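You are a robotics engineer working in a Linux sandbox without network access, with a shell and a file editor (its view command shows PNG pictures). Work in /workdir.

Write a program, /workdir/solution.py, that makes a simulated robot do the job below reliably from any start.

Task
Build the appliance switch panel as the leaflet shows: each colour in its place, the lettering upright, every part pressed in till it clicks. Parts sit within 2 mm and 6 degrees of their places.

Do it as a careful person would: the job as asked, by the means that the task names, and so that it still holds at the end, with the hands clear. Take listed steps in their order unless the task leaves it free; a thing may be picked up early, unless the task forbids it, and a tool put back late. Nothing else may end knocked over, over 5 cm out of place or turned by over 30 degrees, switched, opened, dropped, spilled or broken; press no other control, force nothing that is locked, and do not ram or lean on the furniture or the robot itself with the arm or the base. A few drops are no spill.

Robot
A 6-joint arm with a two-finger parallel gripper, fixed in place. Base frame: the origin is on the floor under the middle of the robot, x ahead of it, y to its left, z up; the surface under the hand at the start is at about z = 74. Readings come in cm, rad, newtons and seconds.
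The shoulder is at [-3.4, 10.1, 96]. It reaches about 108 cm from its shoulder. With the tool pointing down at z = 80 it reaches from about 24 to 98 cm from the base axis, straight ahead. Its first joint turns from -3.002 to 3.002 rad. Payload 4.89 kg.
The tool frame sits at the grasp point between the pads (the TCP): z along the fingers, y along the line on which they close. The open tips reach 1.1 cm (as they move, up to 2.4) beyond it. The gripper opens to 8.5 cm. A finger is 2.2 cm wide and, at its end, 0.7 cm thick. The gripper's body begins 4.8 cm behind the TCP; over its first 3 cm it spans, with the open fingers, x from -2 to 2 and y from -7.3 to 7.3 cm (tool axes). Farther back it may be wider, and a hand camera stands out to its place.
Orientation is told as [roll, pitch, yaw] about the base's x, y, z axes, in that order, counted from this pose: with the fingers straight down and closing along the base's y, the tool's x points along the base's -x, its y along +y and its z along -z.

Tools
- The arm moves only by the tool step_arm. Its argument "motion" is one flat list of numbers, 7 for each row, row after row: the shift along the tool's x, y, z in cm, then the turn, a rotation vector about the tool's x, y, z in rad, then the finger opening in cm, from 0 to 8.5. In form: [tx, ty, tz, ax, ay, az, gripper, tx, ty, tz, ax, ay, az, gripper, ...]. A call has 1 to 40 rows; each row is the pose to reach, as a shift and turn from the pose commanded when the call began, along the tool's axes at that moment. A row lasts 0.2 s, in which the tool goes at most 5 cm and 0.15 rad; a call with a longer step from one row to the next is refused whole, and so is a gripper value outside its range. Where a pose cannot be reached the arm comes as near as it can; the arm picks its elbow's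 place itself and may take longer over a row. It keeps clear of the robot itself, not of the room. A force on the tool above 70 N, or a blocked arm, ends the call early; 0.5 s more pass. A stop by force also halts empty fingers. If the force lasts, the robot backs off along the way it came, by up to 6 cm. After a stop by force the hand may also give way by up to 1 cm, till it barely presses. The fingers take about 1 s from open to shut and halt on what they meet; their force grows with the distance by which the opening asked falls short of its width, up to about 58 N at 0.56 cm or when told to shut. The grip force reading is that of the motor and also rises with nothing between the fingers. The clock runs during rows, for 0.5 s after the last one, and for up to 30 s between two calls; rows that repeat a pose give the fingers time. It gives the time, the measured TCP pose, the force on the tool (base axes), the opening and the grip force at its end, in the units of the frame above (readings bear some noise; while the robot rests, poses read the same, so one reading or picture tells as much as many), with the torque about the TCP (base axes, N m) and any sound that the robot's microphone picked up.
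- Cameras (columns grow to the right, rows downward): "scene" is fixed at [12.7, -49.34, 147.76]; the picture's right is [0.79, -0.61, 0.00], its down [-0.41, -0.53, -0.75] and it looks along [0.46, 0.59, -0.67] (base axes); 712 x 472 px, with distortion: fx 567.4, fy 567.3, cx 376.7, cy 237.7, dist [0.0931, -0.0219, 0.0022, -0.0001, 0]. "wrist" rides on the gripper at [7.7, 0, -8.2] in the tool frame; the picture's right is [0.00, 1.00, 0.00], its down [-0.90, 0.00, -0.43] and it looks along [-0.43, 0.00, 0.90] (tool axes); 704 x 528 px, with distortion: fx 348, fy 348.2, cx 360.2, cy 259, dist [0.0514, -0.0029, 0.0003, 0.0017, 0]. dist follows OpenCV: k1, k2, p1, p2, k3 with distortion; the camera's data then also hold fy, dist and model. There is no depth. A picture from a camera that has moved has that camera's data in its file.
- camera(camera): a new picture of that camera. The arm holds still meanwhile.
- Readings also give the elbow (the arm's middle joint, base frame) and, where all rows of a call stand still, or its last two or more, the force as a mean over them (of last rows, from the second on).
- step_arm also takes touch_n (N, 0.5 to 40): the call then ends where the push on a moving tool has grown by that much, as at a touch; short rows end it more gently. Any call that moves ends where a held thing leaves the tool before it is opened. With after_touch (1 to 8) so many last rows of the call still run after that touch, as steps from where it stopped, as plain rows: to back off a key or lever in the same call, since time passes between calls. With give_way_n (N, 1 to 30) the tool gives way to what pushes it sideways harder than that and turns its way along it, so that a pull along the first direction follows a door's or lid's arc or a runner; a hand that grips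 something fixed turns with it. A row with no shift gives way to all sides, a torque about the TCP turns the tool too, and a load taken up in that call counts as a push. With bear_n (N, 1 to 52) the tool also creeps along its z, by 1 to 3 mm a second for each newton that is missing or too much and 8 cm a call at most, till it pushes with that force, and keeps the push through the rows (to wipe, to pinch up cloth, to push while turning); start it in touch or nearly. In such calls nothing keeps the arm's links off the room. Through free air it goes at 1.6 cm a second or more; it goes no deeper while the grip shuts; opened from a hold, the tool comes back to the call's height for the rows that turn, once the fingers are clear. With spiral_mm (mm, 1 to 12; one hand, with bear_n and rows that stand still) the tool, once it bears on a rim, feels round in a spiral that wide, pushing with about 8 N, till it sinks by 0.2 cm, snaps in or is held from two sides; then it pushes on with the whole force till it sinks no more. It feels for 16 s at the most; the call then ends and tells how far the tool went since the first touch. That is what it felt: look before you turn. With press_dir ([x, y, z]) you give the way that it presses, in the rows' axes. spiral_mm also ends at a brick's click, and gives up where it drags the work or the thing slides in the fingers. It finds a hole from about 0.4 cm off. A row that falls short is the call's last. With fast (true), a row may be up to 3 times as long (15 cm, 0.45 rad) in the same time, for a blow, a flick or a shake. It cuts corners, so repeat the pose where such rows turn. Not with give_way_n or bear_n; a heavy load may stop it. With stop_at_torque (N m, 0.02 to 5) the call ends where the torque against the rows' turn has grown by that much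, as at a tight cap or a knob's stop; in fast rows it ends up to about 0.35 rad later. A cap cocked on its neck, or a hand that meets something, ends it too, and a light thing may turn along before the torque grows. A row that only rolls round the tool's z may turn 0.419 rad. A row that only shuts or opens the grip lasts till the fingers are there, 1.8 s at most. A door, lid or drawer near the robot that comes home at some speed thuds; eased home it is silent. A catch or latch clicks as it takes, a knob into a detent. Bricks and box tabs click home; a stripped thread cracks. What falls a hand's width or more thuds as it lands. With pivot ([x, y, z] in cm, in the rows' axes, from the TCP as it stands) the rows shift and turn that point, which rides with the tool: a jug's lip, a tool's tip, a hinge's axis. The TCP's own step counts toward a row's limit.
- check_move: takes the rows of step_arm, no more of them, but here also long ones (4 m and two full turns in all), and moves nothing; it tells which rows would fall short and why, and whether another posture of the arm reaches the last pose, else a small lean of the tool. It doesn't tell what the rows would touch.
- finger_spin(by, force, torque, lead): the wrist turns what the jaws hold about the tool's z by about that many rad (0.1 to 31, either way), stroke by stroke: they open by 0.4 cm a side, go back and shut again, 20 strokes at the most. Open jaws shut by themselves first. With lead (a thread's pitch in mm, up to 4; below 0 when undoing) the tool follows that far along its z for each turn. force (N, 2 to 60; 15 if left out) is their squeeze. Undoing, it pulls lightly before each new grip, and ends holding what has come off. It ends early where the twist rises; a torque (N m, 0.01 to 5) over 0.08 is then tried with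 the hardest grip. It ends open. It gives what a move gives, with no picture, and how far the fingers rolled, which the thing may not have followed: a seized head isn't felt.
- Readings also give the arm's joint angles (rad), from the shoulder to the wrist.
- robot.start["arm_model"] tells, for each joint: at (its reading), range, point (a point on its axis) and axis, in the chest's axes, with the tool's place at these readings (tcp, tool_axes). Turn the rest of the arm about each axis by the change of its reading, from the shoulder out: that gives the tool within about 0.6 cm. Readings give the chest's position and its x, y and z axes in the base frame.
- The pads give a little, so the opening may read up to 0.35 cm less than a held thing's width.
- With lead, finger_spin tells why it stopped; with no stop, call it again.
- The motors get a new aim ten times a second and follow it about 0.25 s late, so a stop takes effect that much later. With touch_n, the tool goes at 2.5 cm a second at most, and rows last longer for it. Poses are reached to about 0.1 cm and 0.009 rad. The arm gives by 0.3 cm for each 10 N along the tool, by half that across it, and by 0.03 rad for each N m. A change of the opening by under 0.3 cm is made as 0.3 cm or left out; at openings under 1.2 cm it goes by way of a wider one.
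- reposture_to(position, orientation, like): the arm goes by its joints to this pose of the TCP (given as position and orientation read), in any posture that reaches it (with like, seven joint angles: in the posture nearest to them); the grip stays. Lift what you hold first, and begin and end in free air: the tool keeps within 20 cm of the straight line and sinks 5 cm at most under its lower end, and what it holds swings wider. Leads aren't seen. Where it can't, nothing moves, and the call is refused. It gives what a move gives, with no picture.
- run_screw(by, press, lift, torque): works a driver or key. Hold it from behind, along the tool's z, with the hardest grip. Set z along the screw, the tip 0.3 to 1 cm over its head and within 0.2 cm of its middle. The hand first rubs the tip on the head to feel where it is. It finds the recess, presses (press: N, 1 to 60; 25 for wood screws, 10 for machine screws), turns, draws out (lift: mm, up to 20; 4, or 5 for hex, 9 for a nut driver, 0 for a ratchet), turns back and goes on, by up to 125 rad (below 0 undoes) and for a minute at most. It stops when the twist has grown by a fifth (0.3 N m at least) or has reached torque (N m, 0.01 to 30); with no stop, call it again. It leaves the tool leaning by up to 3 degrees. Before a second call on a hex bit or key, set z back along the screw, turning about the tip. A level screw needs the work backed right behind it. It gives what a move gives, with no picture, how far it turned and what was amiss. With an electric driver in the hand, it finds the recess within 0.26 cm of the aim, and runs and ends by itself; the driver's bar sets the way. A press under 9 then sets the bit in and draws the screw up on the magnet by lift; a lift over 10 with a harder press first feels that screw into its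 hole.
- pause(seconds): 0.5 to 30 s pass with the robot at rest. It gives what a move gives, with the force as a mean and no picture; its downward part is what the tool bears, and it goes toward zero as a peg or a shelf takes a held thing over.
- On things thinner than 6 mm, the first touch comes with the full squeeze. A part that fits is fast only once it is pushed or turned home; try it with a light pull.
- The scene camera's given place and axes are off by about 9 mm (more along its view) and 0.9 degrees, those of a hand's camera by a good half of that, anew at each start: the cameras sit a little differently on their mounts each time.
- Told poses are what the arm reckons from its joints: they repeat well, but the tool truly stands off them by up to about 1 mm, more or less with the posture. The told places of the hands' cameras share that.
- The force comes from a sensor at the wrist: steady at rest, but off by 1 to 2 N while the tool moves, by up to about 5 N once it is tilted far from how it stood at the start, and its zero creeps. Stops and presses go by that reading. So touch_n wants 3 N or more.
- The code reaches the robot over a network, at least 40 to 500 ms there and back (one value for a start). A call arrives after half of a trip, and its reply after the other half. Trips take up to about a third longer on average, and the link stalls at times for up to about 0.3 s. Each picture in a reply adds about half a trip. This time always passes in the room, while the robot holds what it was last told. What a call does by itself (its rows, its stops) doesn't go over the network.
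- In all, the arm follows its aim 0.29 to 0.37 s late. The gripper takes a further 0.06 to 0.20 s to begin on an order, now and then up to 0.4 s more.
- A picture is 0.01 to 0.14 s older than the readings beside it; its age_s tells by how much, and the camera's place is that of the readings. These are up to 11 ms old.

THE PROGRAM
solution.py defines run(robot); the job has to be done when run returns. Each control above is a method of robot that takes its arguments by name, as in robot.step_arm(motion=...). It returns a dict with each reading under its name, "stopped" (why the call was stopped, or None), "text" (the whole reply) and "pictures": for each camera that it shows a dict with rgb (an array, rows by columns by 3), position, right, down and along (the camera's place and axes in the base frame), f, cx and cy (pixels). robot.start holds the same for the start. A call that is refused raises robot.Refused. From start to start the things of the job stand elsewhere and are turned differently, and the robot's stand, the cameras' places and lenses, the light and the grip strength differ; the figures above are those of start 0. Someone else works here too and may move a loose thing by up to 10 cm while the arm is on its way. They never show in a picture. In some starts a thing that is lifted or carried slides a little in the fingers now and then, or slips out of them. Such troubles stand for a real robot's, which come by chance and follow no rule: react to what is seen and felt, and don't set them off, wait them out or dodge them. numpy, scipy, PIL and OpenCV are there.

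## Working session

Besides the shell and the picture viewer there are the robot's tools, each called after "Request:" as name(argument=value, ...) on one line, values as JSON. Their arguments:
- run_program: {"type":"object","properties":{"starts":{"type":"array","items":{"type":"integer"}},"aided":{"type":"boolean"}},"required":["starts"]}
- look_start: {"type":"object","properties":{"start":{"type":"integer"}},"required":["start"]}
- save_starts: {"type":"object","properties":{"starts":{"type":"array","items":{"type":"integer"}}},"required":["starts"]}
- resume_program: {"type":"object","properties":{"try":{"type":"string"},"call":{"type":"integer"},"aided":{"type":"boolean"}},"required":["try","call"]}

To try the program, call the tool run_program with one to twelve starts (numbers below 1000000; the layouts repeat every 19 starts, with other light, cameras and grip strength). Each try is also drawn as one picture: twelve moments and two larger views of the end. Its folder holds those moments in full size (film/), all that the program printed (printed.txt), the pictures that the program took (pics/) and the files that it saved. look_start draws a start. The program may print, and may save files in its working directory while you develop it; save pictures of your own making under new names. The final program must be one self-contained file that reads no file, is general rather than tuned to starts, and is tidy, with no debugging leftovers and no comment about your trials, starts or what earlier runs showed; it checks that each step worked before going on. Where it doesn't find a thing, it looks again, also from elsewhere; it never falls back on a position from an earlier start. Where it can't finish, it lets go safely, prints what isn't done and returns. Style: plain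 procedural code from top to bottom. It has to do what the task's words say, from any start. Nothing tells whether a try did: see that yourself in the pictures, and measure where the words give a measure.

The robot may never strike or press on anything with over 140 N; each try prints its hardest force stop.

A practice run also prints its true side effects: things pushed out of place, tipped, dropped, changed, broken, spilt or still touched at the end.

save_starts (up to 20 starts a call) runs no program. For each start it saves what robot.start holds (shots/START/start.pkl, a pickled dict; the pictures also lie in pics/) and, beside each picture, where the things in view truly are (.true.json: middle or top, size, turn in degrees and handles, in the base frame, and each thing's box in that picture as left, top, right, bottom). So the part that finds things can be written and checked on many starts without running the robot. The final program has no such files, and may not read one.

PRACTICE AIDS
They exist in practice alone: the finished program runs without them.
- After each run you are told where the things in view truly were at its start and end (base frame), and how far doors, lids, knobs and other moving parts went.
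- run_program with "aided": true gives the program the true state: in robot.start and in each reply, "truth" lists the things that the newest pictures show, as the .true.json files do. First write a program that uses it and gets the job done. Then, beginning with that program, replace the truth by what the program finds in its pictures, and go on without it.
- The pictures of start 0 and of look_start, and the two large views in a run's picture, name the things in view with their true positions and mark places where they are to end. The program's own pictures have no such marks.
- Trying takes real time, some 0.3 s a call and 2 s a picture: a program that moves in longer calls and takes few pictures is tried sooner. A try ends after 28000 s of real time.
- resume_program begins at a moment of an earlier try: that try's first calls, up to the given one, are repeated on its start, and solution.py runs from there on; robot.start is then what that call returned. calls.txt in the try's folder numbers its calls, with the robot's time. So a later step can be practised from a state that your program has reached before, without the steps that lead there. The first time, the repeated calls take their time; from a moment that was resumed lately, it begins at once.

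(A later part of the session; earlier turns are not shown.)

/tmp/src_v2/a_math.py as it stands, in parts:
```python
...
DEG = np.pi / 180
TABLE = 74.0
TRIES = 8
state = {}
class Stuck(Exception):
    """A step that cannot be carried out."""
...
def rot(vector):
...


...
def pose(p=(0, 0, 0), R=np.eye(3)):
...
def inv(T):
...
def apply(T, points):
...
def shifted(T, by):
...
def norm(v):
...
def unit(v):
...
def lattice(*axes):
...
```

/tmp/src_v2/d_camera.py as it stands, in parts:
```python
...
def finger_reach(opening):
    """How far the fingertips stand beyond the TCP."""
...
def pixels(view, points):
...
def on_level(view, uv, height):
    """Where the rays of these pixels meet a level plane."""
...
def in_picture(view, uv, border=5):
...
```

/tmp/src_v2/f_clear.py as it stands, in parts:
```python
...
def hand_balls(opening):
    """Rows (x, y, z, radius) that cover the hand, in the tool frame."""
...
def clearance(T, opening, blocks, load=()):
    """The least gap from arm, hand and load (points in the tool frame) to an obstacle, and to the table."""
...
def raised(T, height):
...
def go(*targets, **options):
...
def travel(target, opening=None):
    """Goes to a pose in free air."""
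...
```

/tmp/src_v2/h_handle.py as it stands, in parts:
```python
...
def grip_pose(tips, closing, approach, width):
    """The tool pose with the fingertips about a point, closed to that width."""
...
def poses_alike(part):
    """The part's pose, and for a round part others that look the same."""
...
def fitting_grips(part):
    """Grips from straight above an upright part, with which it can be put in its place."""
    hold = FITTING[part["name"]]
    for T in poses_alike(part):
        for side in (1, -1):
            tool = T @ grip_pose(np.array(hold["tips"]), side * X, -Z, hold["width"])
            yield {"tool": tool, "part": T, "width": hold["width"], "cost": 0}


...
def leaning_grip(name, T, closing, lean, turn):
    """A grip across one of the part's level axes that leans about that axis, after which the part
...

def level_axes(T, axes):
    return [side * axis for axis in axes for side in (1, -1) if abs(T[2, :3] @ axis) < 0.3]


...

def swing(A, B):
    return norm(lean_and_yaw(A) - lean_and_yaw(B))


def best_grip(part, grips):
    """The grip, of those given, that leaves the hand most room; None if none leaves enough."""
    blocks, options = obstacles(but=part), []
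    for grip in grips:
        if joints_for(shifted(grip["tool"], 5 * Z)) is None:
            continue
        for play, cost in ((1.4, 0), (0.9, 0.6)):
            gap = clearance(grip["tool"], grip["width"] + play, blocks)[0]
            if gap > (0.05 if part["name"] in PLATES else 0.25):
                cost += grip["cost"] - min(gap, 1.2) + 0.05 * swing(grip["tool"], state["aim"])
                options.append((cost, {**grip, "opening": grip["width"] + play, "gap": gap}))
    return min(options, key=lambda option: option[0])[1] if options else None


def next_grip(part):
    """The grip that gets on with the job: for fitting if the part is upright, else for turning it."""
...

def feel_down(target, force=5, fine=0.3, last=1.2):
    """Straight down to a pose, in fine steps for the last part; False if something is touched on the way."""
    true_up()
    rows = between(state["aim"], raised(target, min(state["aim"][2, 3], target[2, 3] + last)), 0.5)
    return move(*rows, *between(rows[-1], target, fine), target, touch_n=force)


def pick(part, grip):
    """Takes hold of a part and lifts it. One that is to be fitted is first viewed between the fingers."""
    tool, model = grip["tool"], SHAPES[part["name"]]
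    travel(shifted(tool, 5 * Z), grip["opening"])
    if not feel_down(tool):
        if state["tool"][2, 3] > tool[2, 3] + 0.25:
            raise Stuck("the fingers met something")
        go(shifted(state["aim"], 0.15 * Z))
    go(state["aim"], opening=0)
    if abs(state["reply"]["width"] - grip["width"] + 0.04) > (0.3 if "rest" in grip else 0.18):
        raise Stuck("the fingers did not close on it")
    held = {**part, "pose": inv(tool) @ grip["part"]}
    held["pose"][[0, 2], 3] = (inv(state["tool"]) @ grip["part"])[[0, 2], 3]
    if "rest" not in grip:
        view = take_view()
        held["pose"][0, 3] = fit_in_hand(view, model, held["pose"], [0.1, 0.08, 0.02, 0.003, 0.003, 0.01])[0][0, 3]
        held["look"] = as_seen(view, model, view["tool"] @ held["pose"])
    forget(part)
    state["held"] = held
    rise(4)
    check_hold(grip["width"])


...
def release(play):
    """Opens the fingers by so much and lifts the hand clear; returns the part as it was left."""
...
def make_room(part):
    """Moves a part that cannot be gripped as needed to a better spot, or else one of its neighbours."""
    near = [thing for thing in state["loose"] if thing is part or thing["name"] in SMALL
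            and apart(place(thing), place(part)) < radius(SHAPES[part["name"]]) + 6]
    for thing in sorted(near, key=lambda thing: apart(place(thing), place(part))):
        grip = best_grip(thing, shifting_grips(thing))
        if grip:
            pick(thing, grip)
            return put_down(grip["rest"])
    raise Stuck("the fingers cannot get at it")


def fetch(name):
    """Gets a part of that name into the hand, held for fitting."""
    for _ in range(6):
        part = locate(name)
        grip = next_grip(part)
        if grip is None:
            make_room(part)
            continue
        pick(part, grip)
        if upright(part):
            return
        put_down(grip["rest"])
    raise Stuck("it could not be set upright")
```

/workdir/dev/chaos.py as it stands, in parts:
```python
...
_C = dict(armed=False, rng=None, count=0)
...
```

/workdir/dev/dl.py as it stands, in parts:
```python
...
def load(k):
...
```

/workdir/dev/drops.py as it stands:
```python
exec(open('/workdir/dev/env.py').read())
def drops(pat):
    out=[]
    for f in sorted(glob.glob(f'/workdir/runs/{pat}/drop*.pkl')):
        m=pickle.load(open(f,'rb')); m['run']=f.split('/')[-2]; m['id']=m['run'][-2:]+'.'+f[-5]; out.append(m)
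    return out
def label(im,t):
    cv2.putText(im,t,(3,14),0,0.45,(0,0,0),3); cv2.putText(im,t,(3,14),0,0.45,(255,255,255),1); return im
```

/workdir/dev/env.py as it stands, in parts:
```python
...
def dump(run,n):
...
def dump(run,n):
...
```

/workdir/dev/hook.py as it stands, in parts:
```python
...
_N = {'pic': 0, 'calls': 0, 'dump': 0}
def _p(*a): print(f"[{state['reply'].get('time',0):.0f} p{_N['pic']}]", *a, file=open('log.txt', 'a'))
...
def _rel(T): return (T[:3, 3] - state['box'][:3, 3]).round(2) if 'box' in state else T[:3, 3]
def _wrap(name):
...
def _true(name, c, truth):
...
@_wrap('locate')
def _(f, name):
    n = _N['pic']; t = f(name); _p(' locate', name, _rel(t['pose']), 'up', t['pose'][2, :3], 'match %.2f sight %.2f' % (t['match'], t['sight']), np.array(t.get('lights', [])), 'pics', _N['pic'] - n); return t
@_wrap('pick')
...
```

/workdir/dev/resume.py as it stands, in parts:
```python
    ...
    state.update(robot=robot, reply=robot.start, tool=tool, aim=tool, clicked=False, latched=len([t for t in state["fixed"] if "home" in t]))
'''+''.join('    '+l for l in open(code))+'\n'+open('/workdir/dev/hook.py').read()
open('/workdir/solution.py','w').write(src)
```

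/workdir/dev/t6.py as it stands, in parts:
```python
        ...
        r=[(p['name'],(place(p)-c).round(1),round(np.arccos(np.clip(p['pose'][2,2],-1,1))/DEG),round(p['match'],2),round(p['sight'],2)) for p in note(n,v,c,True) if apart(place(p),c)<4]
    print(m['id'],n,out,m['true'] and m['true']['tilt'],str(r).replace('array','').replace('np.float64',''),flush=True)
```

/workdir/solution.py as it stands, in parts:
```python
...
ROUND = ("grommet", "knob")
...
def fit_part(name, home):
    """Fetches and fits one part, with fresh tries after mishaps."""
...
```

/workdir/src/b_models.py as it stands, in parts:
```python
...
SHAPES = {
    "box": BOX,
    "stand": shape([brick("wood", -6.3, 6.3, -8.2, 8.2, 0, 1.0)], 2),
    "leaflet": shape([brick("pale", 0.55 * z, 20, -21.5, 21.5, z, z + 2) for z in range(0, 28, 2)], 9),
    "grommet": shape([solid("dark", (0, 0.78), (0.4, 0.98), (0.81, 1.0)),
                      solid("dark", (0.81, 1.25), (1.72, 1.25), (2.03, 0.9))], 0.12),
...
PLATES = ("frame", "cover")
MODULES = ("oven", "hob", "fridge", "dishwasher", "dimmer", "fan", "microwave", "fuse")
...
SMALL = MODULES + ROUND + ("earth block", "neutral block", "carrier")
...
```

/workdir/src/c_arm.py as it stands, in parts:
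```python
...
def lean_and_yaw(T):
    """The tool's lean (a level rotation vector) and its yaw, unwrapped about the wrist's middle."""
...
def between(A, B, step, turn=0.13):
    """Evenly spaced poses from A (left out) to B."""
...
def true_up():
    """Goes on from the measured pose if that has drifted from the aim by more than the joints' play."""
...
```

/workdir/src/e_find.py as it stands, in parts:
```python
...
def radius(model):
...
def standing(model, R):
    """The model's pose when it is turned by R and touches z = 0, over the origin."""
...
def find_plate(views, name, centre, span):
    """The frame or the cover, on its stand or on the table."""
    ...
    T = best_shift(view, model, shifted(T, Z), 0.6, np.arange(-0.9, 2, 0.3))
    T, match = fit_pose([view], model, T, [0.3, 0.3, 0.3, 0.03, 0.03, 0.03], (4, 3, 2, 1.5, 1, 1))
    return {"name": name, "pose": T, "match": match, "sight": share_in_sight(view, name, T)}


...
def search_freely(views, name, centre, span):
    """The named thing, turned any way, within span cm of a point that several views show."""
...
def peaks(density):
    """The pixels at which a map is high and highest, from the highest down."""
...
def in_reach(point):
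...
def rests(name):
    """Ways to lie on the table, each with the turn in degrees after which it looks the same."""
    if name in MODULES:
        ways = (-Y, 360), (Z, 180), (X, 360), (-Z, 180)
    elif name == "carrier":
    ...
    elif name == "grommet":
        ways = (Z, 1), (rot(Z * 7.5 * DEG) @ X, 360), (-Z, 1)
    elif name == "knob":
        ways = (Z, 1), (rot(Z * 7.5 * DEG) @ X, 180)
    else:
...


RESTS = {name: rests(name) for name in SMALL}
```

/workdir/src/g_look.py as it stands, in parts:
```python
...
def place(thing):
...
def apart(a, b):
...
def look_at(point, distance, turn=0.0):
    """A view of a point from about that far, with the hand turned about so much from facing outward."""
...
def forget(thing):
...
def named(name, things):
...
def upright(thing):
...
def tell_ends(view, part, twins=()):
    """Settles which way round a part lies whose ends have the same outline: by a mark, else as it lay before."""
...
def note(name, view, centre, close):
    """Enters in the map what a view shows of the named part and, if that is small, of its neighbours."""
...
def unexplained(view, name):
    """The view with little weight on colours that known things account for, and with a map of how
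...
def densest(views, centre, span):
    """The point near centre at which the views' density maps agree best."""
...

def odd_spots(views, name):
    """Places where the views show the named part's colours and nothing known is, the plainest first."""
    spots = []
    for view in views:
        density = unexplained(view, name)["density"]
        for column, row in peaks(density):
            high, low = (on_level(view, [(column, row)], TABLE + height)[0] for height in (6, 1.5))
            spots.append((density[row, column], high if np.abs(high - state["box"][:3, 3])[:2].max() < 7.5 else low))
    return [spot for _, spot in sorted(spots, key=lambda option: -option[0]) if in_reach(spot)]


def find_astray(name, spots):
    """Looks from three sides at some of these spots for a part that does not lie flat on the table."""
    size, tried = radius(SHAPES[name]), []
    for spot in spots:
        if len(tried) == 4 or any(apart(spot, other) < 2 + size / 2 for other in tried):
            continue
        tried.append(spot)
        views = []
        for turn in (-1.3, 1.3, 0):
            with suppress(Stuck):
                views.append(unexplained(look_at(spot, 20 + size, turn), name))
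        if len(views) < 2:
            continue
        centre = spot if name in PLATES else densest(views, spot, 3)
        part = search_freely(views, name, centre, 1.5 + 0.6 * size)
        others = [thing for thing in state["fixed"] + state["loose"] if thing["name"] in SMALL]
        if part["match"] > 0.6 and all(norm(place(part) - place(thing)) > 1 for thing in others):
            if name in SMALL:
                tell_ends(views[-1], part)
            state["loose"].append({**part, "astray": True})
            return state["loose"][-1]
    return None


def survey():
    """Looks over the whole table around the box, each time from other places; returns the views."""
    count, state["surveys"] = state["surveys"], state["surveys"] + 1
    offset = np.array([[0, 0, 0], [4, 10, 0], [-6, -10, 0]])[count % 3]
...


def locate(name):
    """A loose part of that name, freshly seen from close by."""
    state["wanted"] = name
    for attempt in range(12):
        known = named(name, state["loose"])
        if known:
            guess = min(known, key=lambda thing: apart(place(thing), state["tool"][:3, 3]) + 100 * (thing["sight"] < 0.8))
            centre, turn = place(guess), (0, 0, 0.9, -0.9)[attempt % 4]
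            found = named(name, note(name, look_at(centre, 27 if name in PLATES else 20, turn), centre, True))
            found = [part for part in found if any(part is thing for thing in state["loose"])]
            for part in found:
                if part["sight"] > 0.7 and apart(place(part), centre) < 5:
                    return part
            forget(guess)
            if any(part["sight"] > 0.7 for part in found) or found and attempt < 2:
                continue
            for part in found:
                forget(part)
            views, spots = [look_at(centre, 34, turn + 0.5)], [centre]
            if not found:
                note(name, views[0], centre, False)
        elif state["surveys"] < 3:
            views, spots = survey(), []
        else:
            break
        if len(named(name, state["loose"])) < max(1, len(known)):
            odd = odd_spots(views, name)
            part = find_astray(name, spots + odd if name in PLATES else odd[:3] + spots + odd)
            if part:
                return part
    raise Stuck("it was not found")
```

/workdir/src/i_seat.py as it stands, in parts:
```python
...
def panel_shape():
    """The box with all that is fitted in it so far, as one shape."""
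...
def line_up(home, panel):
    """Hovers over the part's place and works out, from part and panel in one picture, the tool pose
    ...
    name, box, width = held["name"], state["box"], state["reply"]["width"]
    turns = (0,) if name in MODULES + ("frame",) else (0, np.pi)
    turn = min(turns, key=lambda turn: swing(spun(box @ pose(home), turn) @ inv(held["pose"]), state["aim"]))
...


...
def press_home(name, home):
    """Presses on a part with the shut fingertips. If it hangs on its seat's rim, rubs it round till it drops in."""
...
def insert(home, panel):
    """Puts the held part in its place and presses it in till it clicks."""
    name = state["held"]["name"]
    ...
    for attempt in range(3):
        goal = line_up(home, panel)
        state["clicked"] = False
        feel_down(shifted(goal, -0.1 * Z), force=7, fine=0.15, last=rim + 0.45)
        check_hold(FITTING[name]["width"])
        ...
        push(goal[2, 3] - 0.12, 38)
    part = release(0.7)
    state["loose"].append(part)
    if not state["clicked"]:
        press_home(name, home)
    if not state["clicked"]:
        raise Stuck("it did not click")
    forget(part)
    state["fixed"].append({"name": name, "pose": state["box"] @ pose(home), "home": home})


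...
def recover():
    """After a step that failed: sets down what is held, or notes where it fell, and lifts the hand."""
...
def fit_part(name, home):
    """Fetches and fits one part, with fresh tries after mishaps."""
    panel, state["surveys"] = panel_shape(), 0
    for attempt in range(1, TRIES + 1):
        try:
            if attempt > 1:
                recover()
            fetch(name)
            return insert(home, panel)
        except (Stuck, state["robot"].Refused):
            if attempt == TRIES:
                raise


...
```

```bash
cd /workdir && python - <<'E'
def sub(f,a,b):
    s=open(f).read(); assert s.count(a)==1,(f,a,s.count(a)); open(f,'w').write(s.replace(a,b))
f='src/g_look.py'
s=open(f).read()
a=s.index('def locate(')
s=s[:a]+'''def locate(name):
    """A loose part of that name, freshly seen from close by."""
    state["wanted"] = name
    for attempt in range(12):
        known, turn = named(name, state["loose"]), (0, 0, 0.9, -0.9)[attempt % 4]
        if known:
            guess = min(known, key=lambda thing: apart(place(thing), state["tool"][:3, 3]) + 100 * (thing["sight"] < 0.8))
            centre = place(guess)
            note(name, look_at(centre, 27 if name in PLATES else 20, turn), centre, close=True)
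            forget(guess)
            fresh = [part for part in named(name, state["loose"]) if all(part is not old for old in known)]
            for part in fresh:
                if apart(place(part), centre) < 5:
                    if part["sight"] > 0.7:
                        return part
                    forget(part)
            if len(named(name, state["loose"])) >= len(known):
                continue
            views, last_seen = [look_at(centre, 34, turn + 0.5)], [centre]
            if attempt < 3:
                note(name, views[0], centre, close=False)
        elif state["surveys"] < 3:
            views, last_seen = survey(), []
        else:
            break
        if len(named(name, state["loose"])) < max(1, len(known)):
            part = find_astray(name, odd_spots(views, name)[:4 - len(last_seen)] + last_seen)
            if part:
                return part
    raise Stuck("it was not found")


'''
a=s.index('def odd_spots('); b=s.index('def survey(')
s=s[:a]+'''def odd_spots(views, name):
    """Places where the views show the named part's colours and nothing known is, the plainest first."""
    options, spots = [], []
    for view in views:
        density = unexplained(view, name)["density"]
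        for column, row in peaks(density):
            high, low = (on_level(view, [(column, row)], TABLE + height)[0] for height in (6, 1.5))
            options.append((density[row, column], high if np.abs(high - state["box"][:3, 3])[:2].max() < 7.5 else low))
    for _, spot in sorted(options, key=lambda option: -option[0]):
        if in_reach(spot) and all(apart(spot, other) > 2 + radius(SHAPES[name]) / 2 for other in spots):
            spots.append(spot)
    return spots


def find_astray(name, spots):
    """Looks at each spot from three sides for a part that does not lie flat on the table."""
    size = radius(SHAPES[name])
    others = [thing for thing in state["fixed"] + state["loose"] if thing["name"] in SMALL]
    for spot in spots:
        views = []
        for turn in (-1.3, 1.3, 0):
            with suppress(Stuck):
                views.append(unexplained(look_at(spot, 20 + size, turn), name))
        if len(views) < 2:
            continue
        part = search_freely(views, name, spot if name in PLATES else densest(views, spot, 3), 1.5 + 0.6 * size)
        if name in PLATES:
            real = part["match"] > 0.72
        else:
            real = part["match"] > 0.58 and all(norm(place(part) - place(thing)) > 1 for thing in others)
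            tell_ends(views[-1], part)
        if real:
            state["loose"].append(part)
            return part
    return None


'''+s[b:]
open(f,'w').write(s)
f='src/e_find.py'
sub(f,'[0.3, 0.3, 0.3, 0.03, 0.03, 0.03], (4, 3, 2, 1.5, 1, 1))','[0.3, 0.3, 0.3, 0.08, 0.08, 0.03], (5, 4, 3, 3, 2, 2, 1.5, 1, 1))')
sub(f,'ways = (Z, 1), (rot(Z * 7.5 * DEG) @ X, 360), (-Z, 1)','ways = (Z, 1), (side, 360), (side + 0.5 * Z, 360), (-Z, 1)')
sub(f,'ways = (Z, 1), (rot(Z * 7.5 * DEG) @ X, 180)','ways = (Z, 1), (side, 180)')
sub(f,'''    if name in MODULES:
        ways = (-Y''','''    side = rot(Z * 7.5 * DEG) @ X
    if name in MODULES:
        ways = (-Y''')
f='src/h_handle.py'
s=open(f).read()
a=s.index('def level_axes('); b=s.index('def swing(')
s=s[:a]+'''def level_axes(T, axes, slope):
    return [side * axis for axis in axes for side in (1, -1) if abs(T[2, :3] @ axis) < slope]


def turning_grips(part):
    """Grips that lean toward the part's top, so that up to a quarter turn brings the top further up.
    A low part, which leaves the hand less room to lean, is let go a little short of that."""
    name = part["name"]
    short = 0 if name in MODULES else 10 * DEG
    for T in poses_alike(part):
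        for closing in level_axes(T, (X, Y), 0.3):
            tilt = np.arctan2(closing @ np.cross(Z, T[2, :3]), T[2, 2])
            for way in (1, -1) if abs(tilt) > 160 * DEG else (np.sign(tilt),):
                turn = way * min(abs(tilt), np.pi / 2)
                for share in (0.33, 0.4, 0.48, 0.56, 0.63):
                    grip = leaning_grip(name, T, closing, -turn * share, turn)
                    rest = standing(SHAPES[name], grip["rest"][:3, :3] @ rot(-closing * way * short))
                    balls = hand_balls(grip["width"])[-7:]
                    room = min((apply(tool, balls[:, :3])[:, 2] - balls[:, 3]).min()
                               for tool in (rest @ inv(T) @ grip["tool"], shifted(grip["tool"], -Z * TABLE)))
                    if room > 0.7:
                        yield {**grip, "rest": rest, "cost": -0.3 * min(room, 2)}


def shifting_grips(part):
    """Grips with which a part can be lifted just as it lies. Those that are off its middle, shallow
    or askew serve where it is hemmed in."""
    for T in poses_alike(part):
        for closing in level_axes(T, (X, Y, Z), 0.62):
            for degrees in (0, 15, -15, 30, -30):
                grip = leaning_grip(part["name"], T, closing, degrees * DEG, 0)
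                cost = abs(degrees) / 50 + 0.5 * abs(closing[2]) + 2 * abs(T[2, :3] @ closing)
                yield {**grip, "cost": cost}
                tips = pose(Z * finger_reach(grip["width"]))
                for aside, askew in ((0, 0), (0.7, 0), (-0.7, 0), (0, 10 * DEG), (0, -10 * DEG)):
                    tool = grip["tool"] @ tips @ pose((aside, 0, -0.3), rot(X * askew)) @ inv(tips)
                    yield {**grip, "tool": tool, "cost": cost + 1 + abs(aside) + 4 * abs(askew)}


'''+s[b:]
open(f,'w').write(s)
sub(f,'''            gap = clearance(grip["tool"], grip["width"] + play, blocks)[0]
            if gap > (0.05 if part["name"] in PLATES else 0.25):''','''            gap, height = clearance(grip["tool"], grip["width"] + play, blocks)
            if gap > (0.05 if part["name"] in PLATES else 0.25) and height > 0:''')
sub(f,'''def feel_down(target, force=5, fine=0.3, last=1.2):
    """Straight down to a pose, in fine steps for the last part; False if something is touched on the way."""
    true_up()
    rows = between(state["aim"], raised(target, min(state["aim"][2, 3], target[2, 3] + last)), 0.5)''','''def feel_down(target, force=5, fine=0.3, last=1.2, up=Z):
    """Straight down to a pose, in fine steps for the last part; False if something is touched on the way."""
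    true_up()
    rows = between(state["aim"], shifted(target, up * np.clip(state["aim"][2, 3] - target[2, 3], 0, last)), 0.5)''')
sub(f,'''    travel(shifted(tool, 5 * Z), grip["opening"])
    if not feel_down(tool):''','''    up = unit(Z - tool[:3, 1] * tool[2, 1])
    travel(shifted(tool, 5 * up), grip["opening"])
    if not feel_down(tool, up=up):''')
sub(f,'''    near = [thing for thing in state["loose"] if thing is part or thing["name"] in SMALL
            and apart''','''    near = [thing for thing in state["loose"] if thing["name"] in SMALL
            and apart''')
sub(f,'''    for T in poses_alike(part):
        for side in (1, -1):
            tool = T @ grip_pose(np.array(hold["tips"]), side * X, -Z, hold["width"])
            yield {"tool": tool, "part": T, "width": hold["width"], "cost": 0}
''','''    for T in poses_alike(part):
        for side, aside in lattice([1, -1], [0, 1.5, -1.5, 2.8, -2.8] if part["name"] in PLATES else [0]):
            tool = T @ grip_pose(hold["tips"] + aside * Y, side * X, -Z, hold["width"])
            yield {"tool": tool, "part": T, "width": hold["width"], "cost": abs(aside)}
''')
E
cat > dev/t7.py <<'E'
exec(open('/workdir/dev/drops.py').read())
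print([ (n,[round(np.arccos(np.clip(r[2,2],-1,1))/DEG) for r,_ in RESTS[n]]) for n in ('grommet','knob','carrier','oven','dimmer','earth block')])
for m in drops('019_*'):
    if m['name'] not in PLATES: continue
    n=m['name']; c=np.array(m['true']['centre'])
    for k in m['pics'][3:]:
        v=dump(m['run'],k); state['wanted']=n
        r=[(p['name'],(place(p)-c).round(1),round(np.arccos(np.clip(p['pose'][2,2],-1,1))/DEG,1),round(p['match'],2),round(p['sight'],2)) for p in note(n,v,c,True)]
        print(m['id'],m['true']['tilt'],r)
    if m['id'] in('29.1','23.3','27.1','28.3'):
        vs=[unexplained(dump(m['run'],k),n) for k in m['pics'][:3]]
        p=search_freely(vs,n,state['box'][:3,3]+6*Z,1); print('   false at box',place(p)-state['box'][:3,3],p['match'])
import re
for run in ['016_start%d'%i for i in (20,26,28,29,30,31,33)]:
    for n,name,p in re.findall(r'p(\d+)\]  locate (frame|cover) \[(.*?)\]',open(f'/workdir/runs/{run}/printed.txt').read())[:2]:
        v=dump(run,int(n)); c=state['box'][:3,3]+np.array(p.split(),float)
        print(run,[(p['name'],(p['pose'][2,3]-TABLE).round(2),round(np.arccos(np.clip(p['pose'][2,2],-1,1))/DEG,1),round(p['match'],2)) for p in note(name,v,c,True)])
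E
python dev/t7.py | sed 's/np.float64//g'
```

```text
[('grommet', [0, 90, 60, 180]), ('knob', [0, 90]), ('carrier', [0, 77, 81, 180]), ('oven', [88, 0, 80, 180]), ('dimmer', [90, 0, 90, 180]), ('earth block', [0, 90, 90, 180])]
22.6 6 []
22.6 6 []
23.3 19 []
23.3 19 [('cover', array([-0.1,  0.1, -0.4]), (17.8), 0.77, (0.88))]
   false at box [0.089 0.096 3.869] 0.5750262329485835
26.1 6 [('frame', array([-0. ,  0.1, -0.1]), (5.4), 0.9, (1.0))]
26.1 6 [('frame', array([-0. ,  0.1, -0.1]), (5.6), 0.89, (1.0))]
27.1 6 [('frame', array([ 0. , -0. , -0.1]), (5.6), 0.83, (0.84))]
27.1 6 [('frame', array([ 0. , -0. , -0.1]), (4.6), 0.94, (0.78))]
   false at box [0.057 0.201 5.638] 0.36610878661087864
28.3 6 [('frame', array([ 0., -0., -0.]), (4.5), 0.83, (0.77))]
28.3 6 [('frame', array([ 0.,  0., -0.]), (4.4), 0.92, (0.75))]
   false at box [0.545 0.376 1.973] 0.3052738336713996
29.1 21 []
29.1 21 [('cover', array([ 0.1, -0. , -0.4]), (19.0), 0.71, (0.87))]
   false at box [0.033 0.176 3.875] 0.6369230769230769
016_start20 [('frame', (1.17), (0.0), 0.79)]
016_start20 [('frame', (1.0), (5.3), 0.86)]
016_start26 [('frame', (1.18), (0.2), 0.85)]
016_start26 [('frame', (1.55), (5.8), 0.88)]
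016_start28 [('frame', (1.2), (0.2), 0.85)]
016_start28 [('cover', (1.13), (0.2), 0.84)]
016_start29 [('frame', (1.15), (0.0), 0.83)]
016_start29 [('cover', (1.09), (0.1), 0.89)]
016_start30 [('frame', (1.15), (0.2), 0.83)]
016_start30 [('cover', (1.1), (0.1), 0.82)]
016_start31 [('frame', (1.13), (0.2), 0.85)]
016_start31 [('cover', (1.09), (0.0), 0.87)]
016_start33 [('frame', (1.16), (0.2), 0.79)]
016_start33 [('cover', (1.14), (0.3), 0.83)]
```

```bash
cd /workdir && python - <<'E'
def sub(f,a,b):
    s=open(f).read(); assert s.count(a)==1,(f,a,s.count(a)); open(f,'w').write(s.replace(a,b))
f='src/g_look.py'
s=open(f).read()
a=s.index('def locate(')
s=s[:a]+'''def confirm(guess, turn):
    """Looks at a mapped part from close by; returns it as it now lies, or None if it is not there."""
    name, centre = guess["name"], place(guess)
    known = named(name, state["loose"])
    note(name, look_at(centre, 27 if name in PLATES else 20, turn), centre, close=True)
    forget(guess)
    for part in named(name, state["loose"]):
        if all(part is not old for old in known) and apart(place(part), centre) < 5:
            if part["sight"] > 0.7 and (name in SMALL or part["pose"][2, 2] > np.cos(3 * DEG)):
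                return part
            forget(part)
            return find_astray(name, [place(part)])
    return None


def locate(name):
    """A loose part of that name, freshly seen from close by."""
    state["wanted"] = name
    for attempt in range(12):
        known, turn = named(name, state["loose"]), (0, 0, 0.9, -0.9)[attempt % 4]
        if known:
            guess = min(known, key=lambda thing: apart(place(thing), state["tool"][:3, 3]) + 100 * (thing["sight"] < 0.8))
            part = confirm(guess, turn)
            if part:
                return part
            if len(named(name, state["loose"])) >= len(known):
                continue
            views, last_seen = [look_at(place(guess), 34, turn + 0.5)], [place(guess)]
            if attempt < 3:
                note(name, views[0], place(guess), close=False)
        elif state["surveys"] < 3:
            views, last_seen = survey(), []
        else:
            break
        if len(named(name, state["loose"])) < max(1, len(known)):
            part = find_astray(name, odd_spots(views, name)[:4 - len(last_seen)] + last_seen)
            if part:
                return part
    raise Stuck("it was not found")


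'''
open(f,'w').write(s)
f='src/h_handle.py'
sub(f,'[0, 1.5, -1.5, 2.8, -2.8] if','[0, -1.5, -3] if')
sub(f,'''def fetch(name):
    """Gets a part of that name into the hand, held for fitting."""
    for _ in range(6):
        part = locate(name)
        grip = next_grip(part)
        if grip is None:
            make_room(part)
            continue
        pick(part, grip)
        if upright(part):
            return
''','''def fetch(name, home):
    """Gets a part of that name into the hand, held for fitting, unless it already lies in its seat."""
    for _ in range(7):
        part = locate(name)
        grip = next_grip(part)
        if grip is None:
            if upright(part) and apart(place(part), apply(state["box"], home)) < 0.5:
                return
            make_room(part)
            continue
        pick(part, grip)
        if upright(part):
            return
''')
f='src/i_seat.py'
sub(f,'turns = (0,) if name in MODULES + ("frame",) else (0, np.pi)','turns = (0,) if name in MODULES + PLATES else (0, np.pi)')
sub(f,'''    """Puts the held part in its place and presses it in till it clicks."""''','''    """Puts the held part into its seat, pushes it in as far as the grip allows and lets go."""''')
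sub(f,'''    part = release(0.7)
    state["loose"].append(part)
    if not state["clicked"]:
        press_home(name, home)
    if not state["clicked"]:
        raise Stuck("it did not click")
    forget(part)
    state["fixed"].append({"name": name, "pose": state["box"] @ pose(home), "home": home})
''','''    state["loose"].append(release(0.7))
''')
sub(f,'''        goal = line_up(home, panel)
        state["clicked"] = False
''','''        goal = line_up(home, panel)
''')
sub(f,'''    """Fetches and fits one part, with fresh tries after mishaps."""
    panel, state["surveys"] = panel_shape(), 0
    for attempt in range(1, TRIES + 1):
        try:
            if attempt > 1:
                recover()
            fetch(name)
            return insert(home, panel)
        except (Stuck, state["robot"].Refused):
            if attempt == TRIES:
                raise
''','''    """Fetches one part and presses it into its place till it clicks, with fresh tries after mishaps."""
    panel, state["surveys"] = panel_shape(), 0
    for attempt in range(1, TRIES + 1):
        try:
            if attempt > 1:
                recover()
            fetch(name, home)
            state["clicked"] = False
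            if state["held"]:
                insert(home, panel)
            if not state["clicked"]:
                press_home(name, home)
            if not state["clicked"]:
                raise Stuck("it did not click")
            break
        except (Stuck, state["robot"].Refused):
            if attempt == TRIES:
                raise
    seated = {"name": name, "pose": state["box"] @ pose(home), "home": home}
    state["loose"] = [thing for thing in state["loose"] if apart(place(thing), place(seated)) > 2]
    state["fixed"].append(seated)
''')
E
cat > dev/t8.py <<'E'
exec(open('/workdir/dev/drops.py').read())
import os
C=pickle.load(open('/tmp/free.pkl','rb')) if os.path.exists('/tmp/free.pkl') else {}
for m in drops(sys.argv[1]):
    if not m['true']: continue
    n=m['name']; key=m['run']+m['id']
    vs=[dump(m['run'],k) for k in (m['pics'][:1]+m['pics'][3:])]; c=np.array(m['true']['centre'])
    if key not in C:
        vs=[unexplained(v,n) for v in vs if in_picture(v,pixels(v,c[None]))[0]]
        C[key]=search_freely(vs,n,c,2)
    part=C[key]; state['loose'].append(part); t0=time.time()
    def show(g): return g and f"lean {(lean_and_yaw(g['tool'])/DEG).round()} w {g['width']:.1f} gap {g['gap']:.2f} cost {g['cost']:.1f}"
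    g=next_grip(part); s=None if n in PLATES else best_grip(part,shifting_grips(part))
    print(m['id'],n,m['true']['tilt'],'| next',show(g),'| shift',show(s),'%.1fs'%(time.time()-t0),flush=True)
pickle.dump(C,open('/tmp/free.pkl','wb'))
E
python dev/t8.py '019_*'
```

```text
20.1 grommet 62 | next lean [-17.  13.  52.] w 2.5 gap 1.34 cost -0.6 | shift lean [   0.   -0. -128.] w 2.5 gap 1.20 cost 0.0 0.7s
20.2 grommet 90 | next None | shift lean [-22. -21. -47.] w 2.0 gap 0.30 cost 2.1 0.7s
22.1 dishwasher 87 | next lean [ 28.   7. 105.] w 4.2 gap 1.58 cost -0.2 | shift lean [  0.  -0. -75.] w 4.2 gap 6.75 cost 0.0 0.7s
22.2 dimmer 87 | next lean [  45.  -16. -109.] w 4.2 gap 2.73 cost -0.6 | shift lean [  -0.   -0. -109.] w 4.2 gap 2.39 cost 0.0 0.6s
22.3 fan 87 | next lean [ 35.  33. -46.] w 4.2 gap 11.82 cost -0.6 | shift lean [ -0.   0. -46.] w 4.2 gap 16.82 cost 0.0 0.7s
22.4 microwave 22 | next lean [ 14. -16. -89.] w 3.0 gap 1.11 cost 0.0 | shift lean [ -0. -16. -91.] w 4.2 gap 0.60 cost 0.6 0.6s
22.5 fuse 87 | next lean [ 55.   6. -84.] w 4.2 gap 0.40 cost -0.6 | shift lean [-2. -0.  6.] w 3.2 gap 1.01 cost 0.6 0.6s
22.6 cover 6 | next lean [ -3.   5. -87.] w 3.1 gap 0.75 cost 0.0 | shift None 0.0s
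23.1 microwave 5 | next lean [ -3.   3. -90.] w 3.0 gap 1.02 cost 0.0 | shift lean [ -0.   3. -90.] w 4.2 gap 0.43 cost 0.1 0.5s
23.2 fuse 16 | next lean [ 14.   0. -91.] w 3.0 gap 1.18 cost 0.0 | shift lean [  0.   0. -91.] w 4.2 gap 0.44 cost 0.0 0.6s
23.3 cover 19 | next lean [ 19.   0. -95.] w 3.1 gap 2.11 cost 0.0 | shift None 0.0s
26.1 frame 6 | next lean [ -6.   0. -74.] w 3.5 gap 0.51 cost 0.0 | shift None 0.0s
26.2 oven 180 | next None | shift lean [  0.  -0. -23.] w 2.4 gap 2.33 cost 0.0 0.6s
27.1 frame 6 | next lean [ -6.  -0. -90.] w 3.5 gap 4.11 cost 0.0 | shift None 0.0s
28.1 earth block 90 | next None | shift lean [ -0.   0. -88.] w 4.0 gap 1.48 cost 0.0 0.5s
28.2 neutral block 0 | next None | shift lean [ -0.   0. -81.] w 4.0 gap 1.05 cost 0.0 0.5s
28.3 frame 6 | next lean [ -6.  -0. -89.] w 3.5 gap 3.66 cost 0.0 | shift None 0.0s
29.1 cover 21 | next lean [ 21.  -0. -88.] w 3.1 gap 1.91 cost 0.0 | shift None 0.0s
30.1 earth block 0 | next None | shift lean [  1. -15.   3.] w 4.0 gap 0.66 cost 2.0 0.5s
31.1 dishwasher 87 | next lean [  -5.   35. -172.] w 4.2 gap 1.25 cost -0.6 | shift lean [  -0.   -0. -172.] w 4.2 gap 7.02 cost 0.0 0.6s
31.2 dimmer 79 | next lean [ 38.  -2. -93.] w 2.4 gap 3.74 cost -0.6 | shift lean [ -0.  -0. -93.] w 2.4 gap 3.53 cost 0.0 0.6s
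31.3 fan 87 | next lean [-24.  35.  34.] w 4.2 gap 1.98 cost -0.3 | shift lean [   0.    0. -146.] w 4.2 gap 7.89 cost 0.0 0.7s
31.4 microwave 33 | next lean [ 11.   0. -90.] w 4.2 gap 0.49 cost -0.6 | shift lean [ -0.   0. -90.] w 4.2 gap 0.50 cost 0.0 0.7s
31.5 fuse 180 | next lean [  16.  -48. -162.] w 4.2 gap 0.52 cost -0.4 | shift lean [  -0.   -0. -162.] w 4.2 gap 0.83 cost 1.7 0.7s
```

```bash
cd /workdir && cat >> dev/hook.py <<'E'
@_wrap('search_freely')
def _(f, views, name, centre, span):
    r = f(views, name, centre, span); t = _true(name, place(r), _N.get('truth'))
    _p('  FREE', name, 'at', (place(r) - state['box'][:3, 3]).round(1), 'tilt %.0f match %.2f' % (np.arccos(np.clip(r['pose'][2, 2], -1, 1)) / DEG, r['match']), t and ('err', np.round(place(r) - t['centre'], 2), t['tilt'])); return r
E
python - <<'E'
s=open('/workdir/dev/hook.py').read()
s=s.replace("""t = f(name); _p(' locate', name, _rel(t['pose']), 'up', t['pose'][2, :3], 'match %.2f sight %.2f' % (t['match'], t['sight']), np.array(t.get('lights', [])), 'pics', _N['pic'] - n); return t""",
"""t = f(name); tr = _true(name, place(t), _N.get('truth')); tl = np.arccos(np.clip(t['pose'][2, 2], -1, 1)) / DEG
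    bad = tr and (abs(tl - tr['tilt']) > 15 or norm(place(t) - tr['centre']) > 0.5) and f"WRONG {np.round(place(t) - tr['centre'], 1)} {tr['tilt']}"
    _p(' locate', name, _rel(t['pose']), 'tilt %.0f match %.2f sight %.2f' % (tl, t['match'], t['sight']), np.array(t.get('lights', [])), 'pics', _N['pic'] - n, bad or ''); return t""")
s=s.replace("def _(f, name):\n    n = _N['pic']; t = f(name); tr","def _(f, name):\n    n = _N['pic']; t = f(name); tr")
open('/workdir/dev/hook.py','w').write(s)
E
cat > dev/chaos2.py <<'E'
@_wrap('fit_part')
def _(f, name, home):
    if _C['rng'] is None:
        seed = SALT + int(abs(state['robot'].start['position'][0] * 100 + state['robot'].start['pictures']['wrist']['f'] * 10))
        _C.update(rng=np.random.default_rng(seed), after=lambda h: None, fails=0)
    _C['armed'] = _C['rng'].random() < (0.22 if name in MODULES else 0.55); _C['radius'] = _C['rng'].choice([7, 12, 25])
    try: f(name, home)
    except Stuck as e:
        _p('GAVE UP', name, e); _C['fails'] += 1
        if name in PLATES or _C['fails'] > 1: raise
        recover(); _C['armed'] = False
        state['loose'] = [t for t in state['loose'] if t['name'] != name or name in ROUND]
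E
cat > dev/log.sh <<'E'
#!/bin/sh
# odd events of runs
for d in "$@"; do echo "== $d"; grep -E "CHAOS [a-z]|FREE|WRONG|GAVE|STUCK|left the|pop|Stopped at|END|Traceback|Error|pics ([4-9]|[1-9][0-9])" /workdir/runs/$d/log.txt | grep -v "STUCK None\|STUCK CHAOS" | sed 's/; the commanded pose.*one//; s/(\(\-\?[0-9.]*\))/\1/g; s/array//; s/  */ /g; s/\[.run., .fit_part., /[/; s/sight.*pics/pics/' | cut -c1-${W:-125}; done
E
(cat src/[a-z]_*.py dev/hook.py dev/chaos.py; echo "SALT = 1"; cat dev/chaos2.py) > solution.py; python -m py_compile solution.py; python -m pyflakes solution.py 2>/dev/null | grep -v redefinition | head
```

```text
(no output)
```

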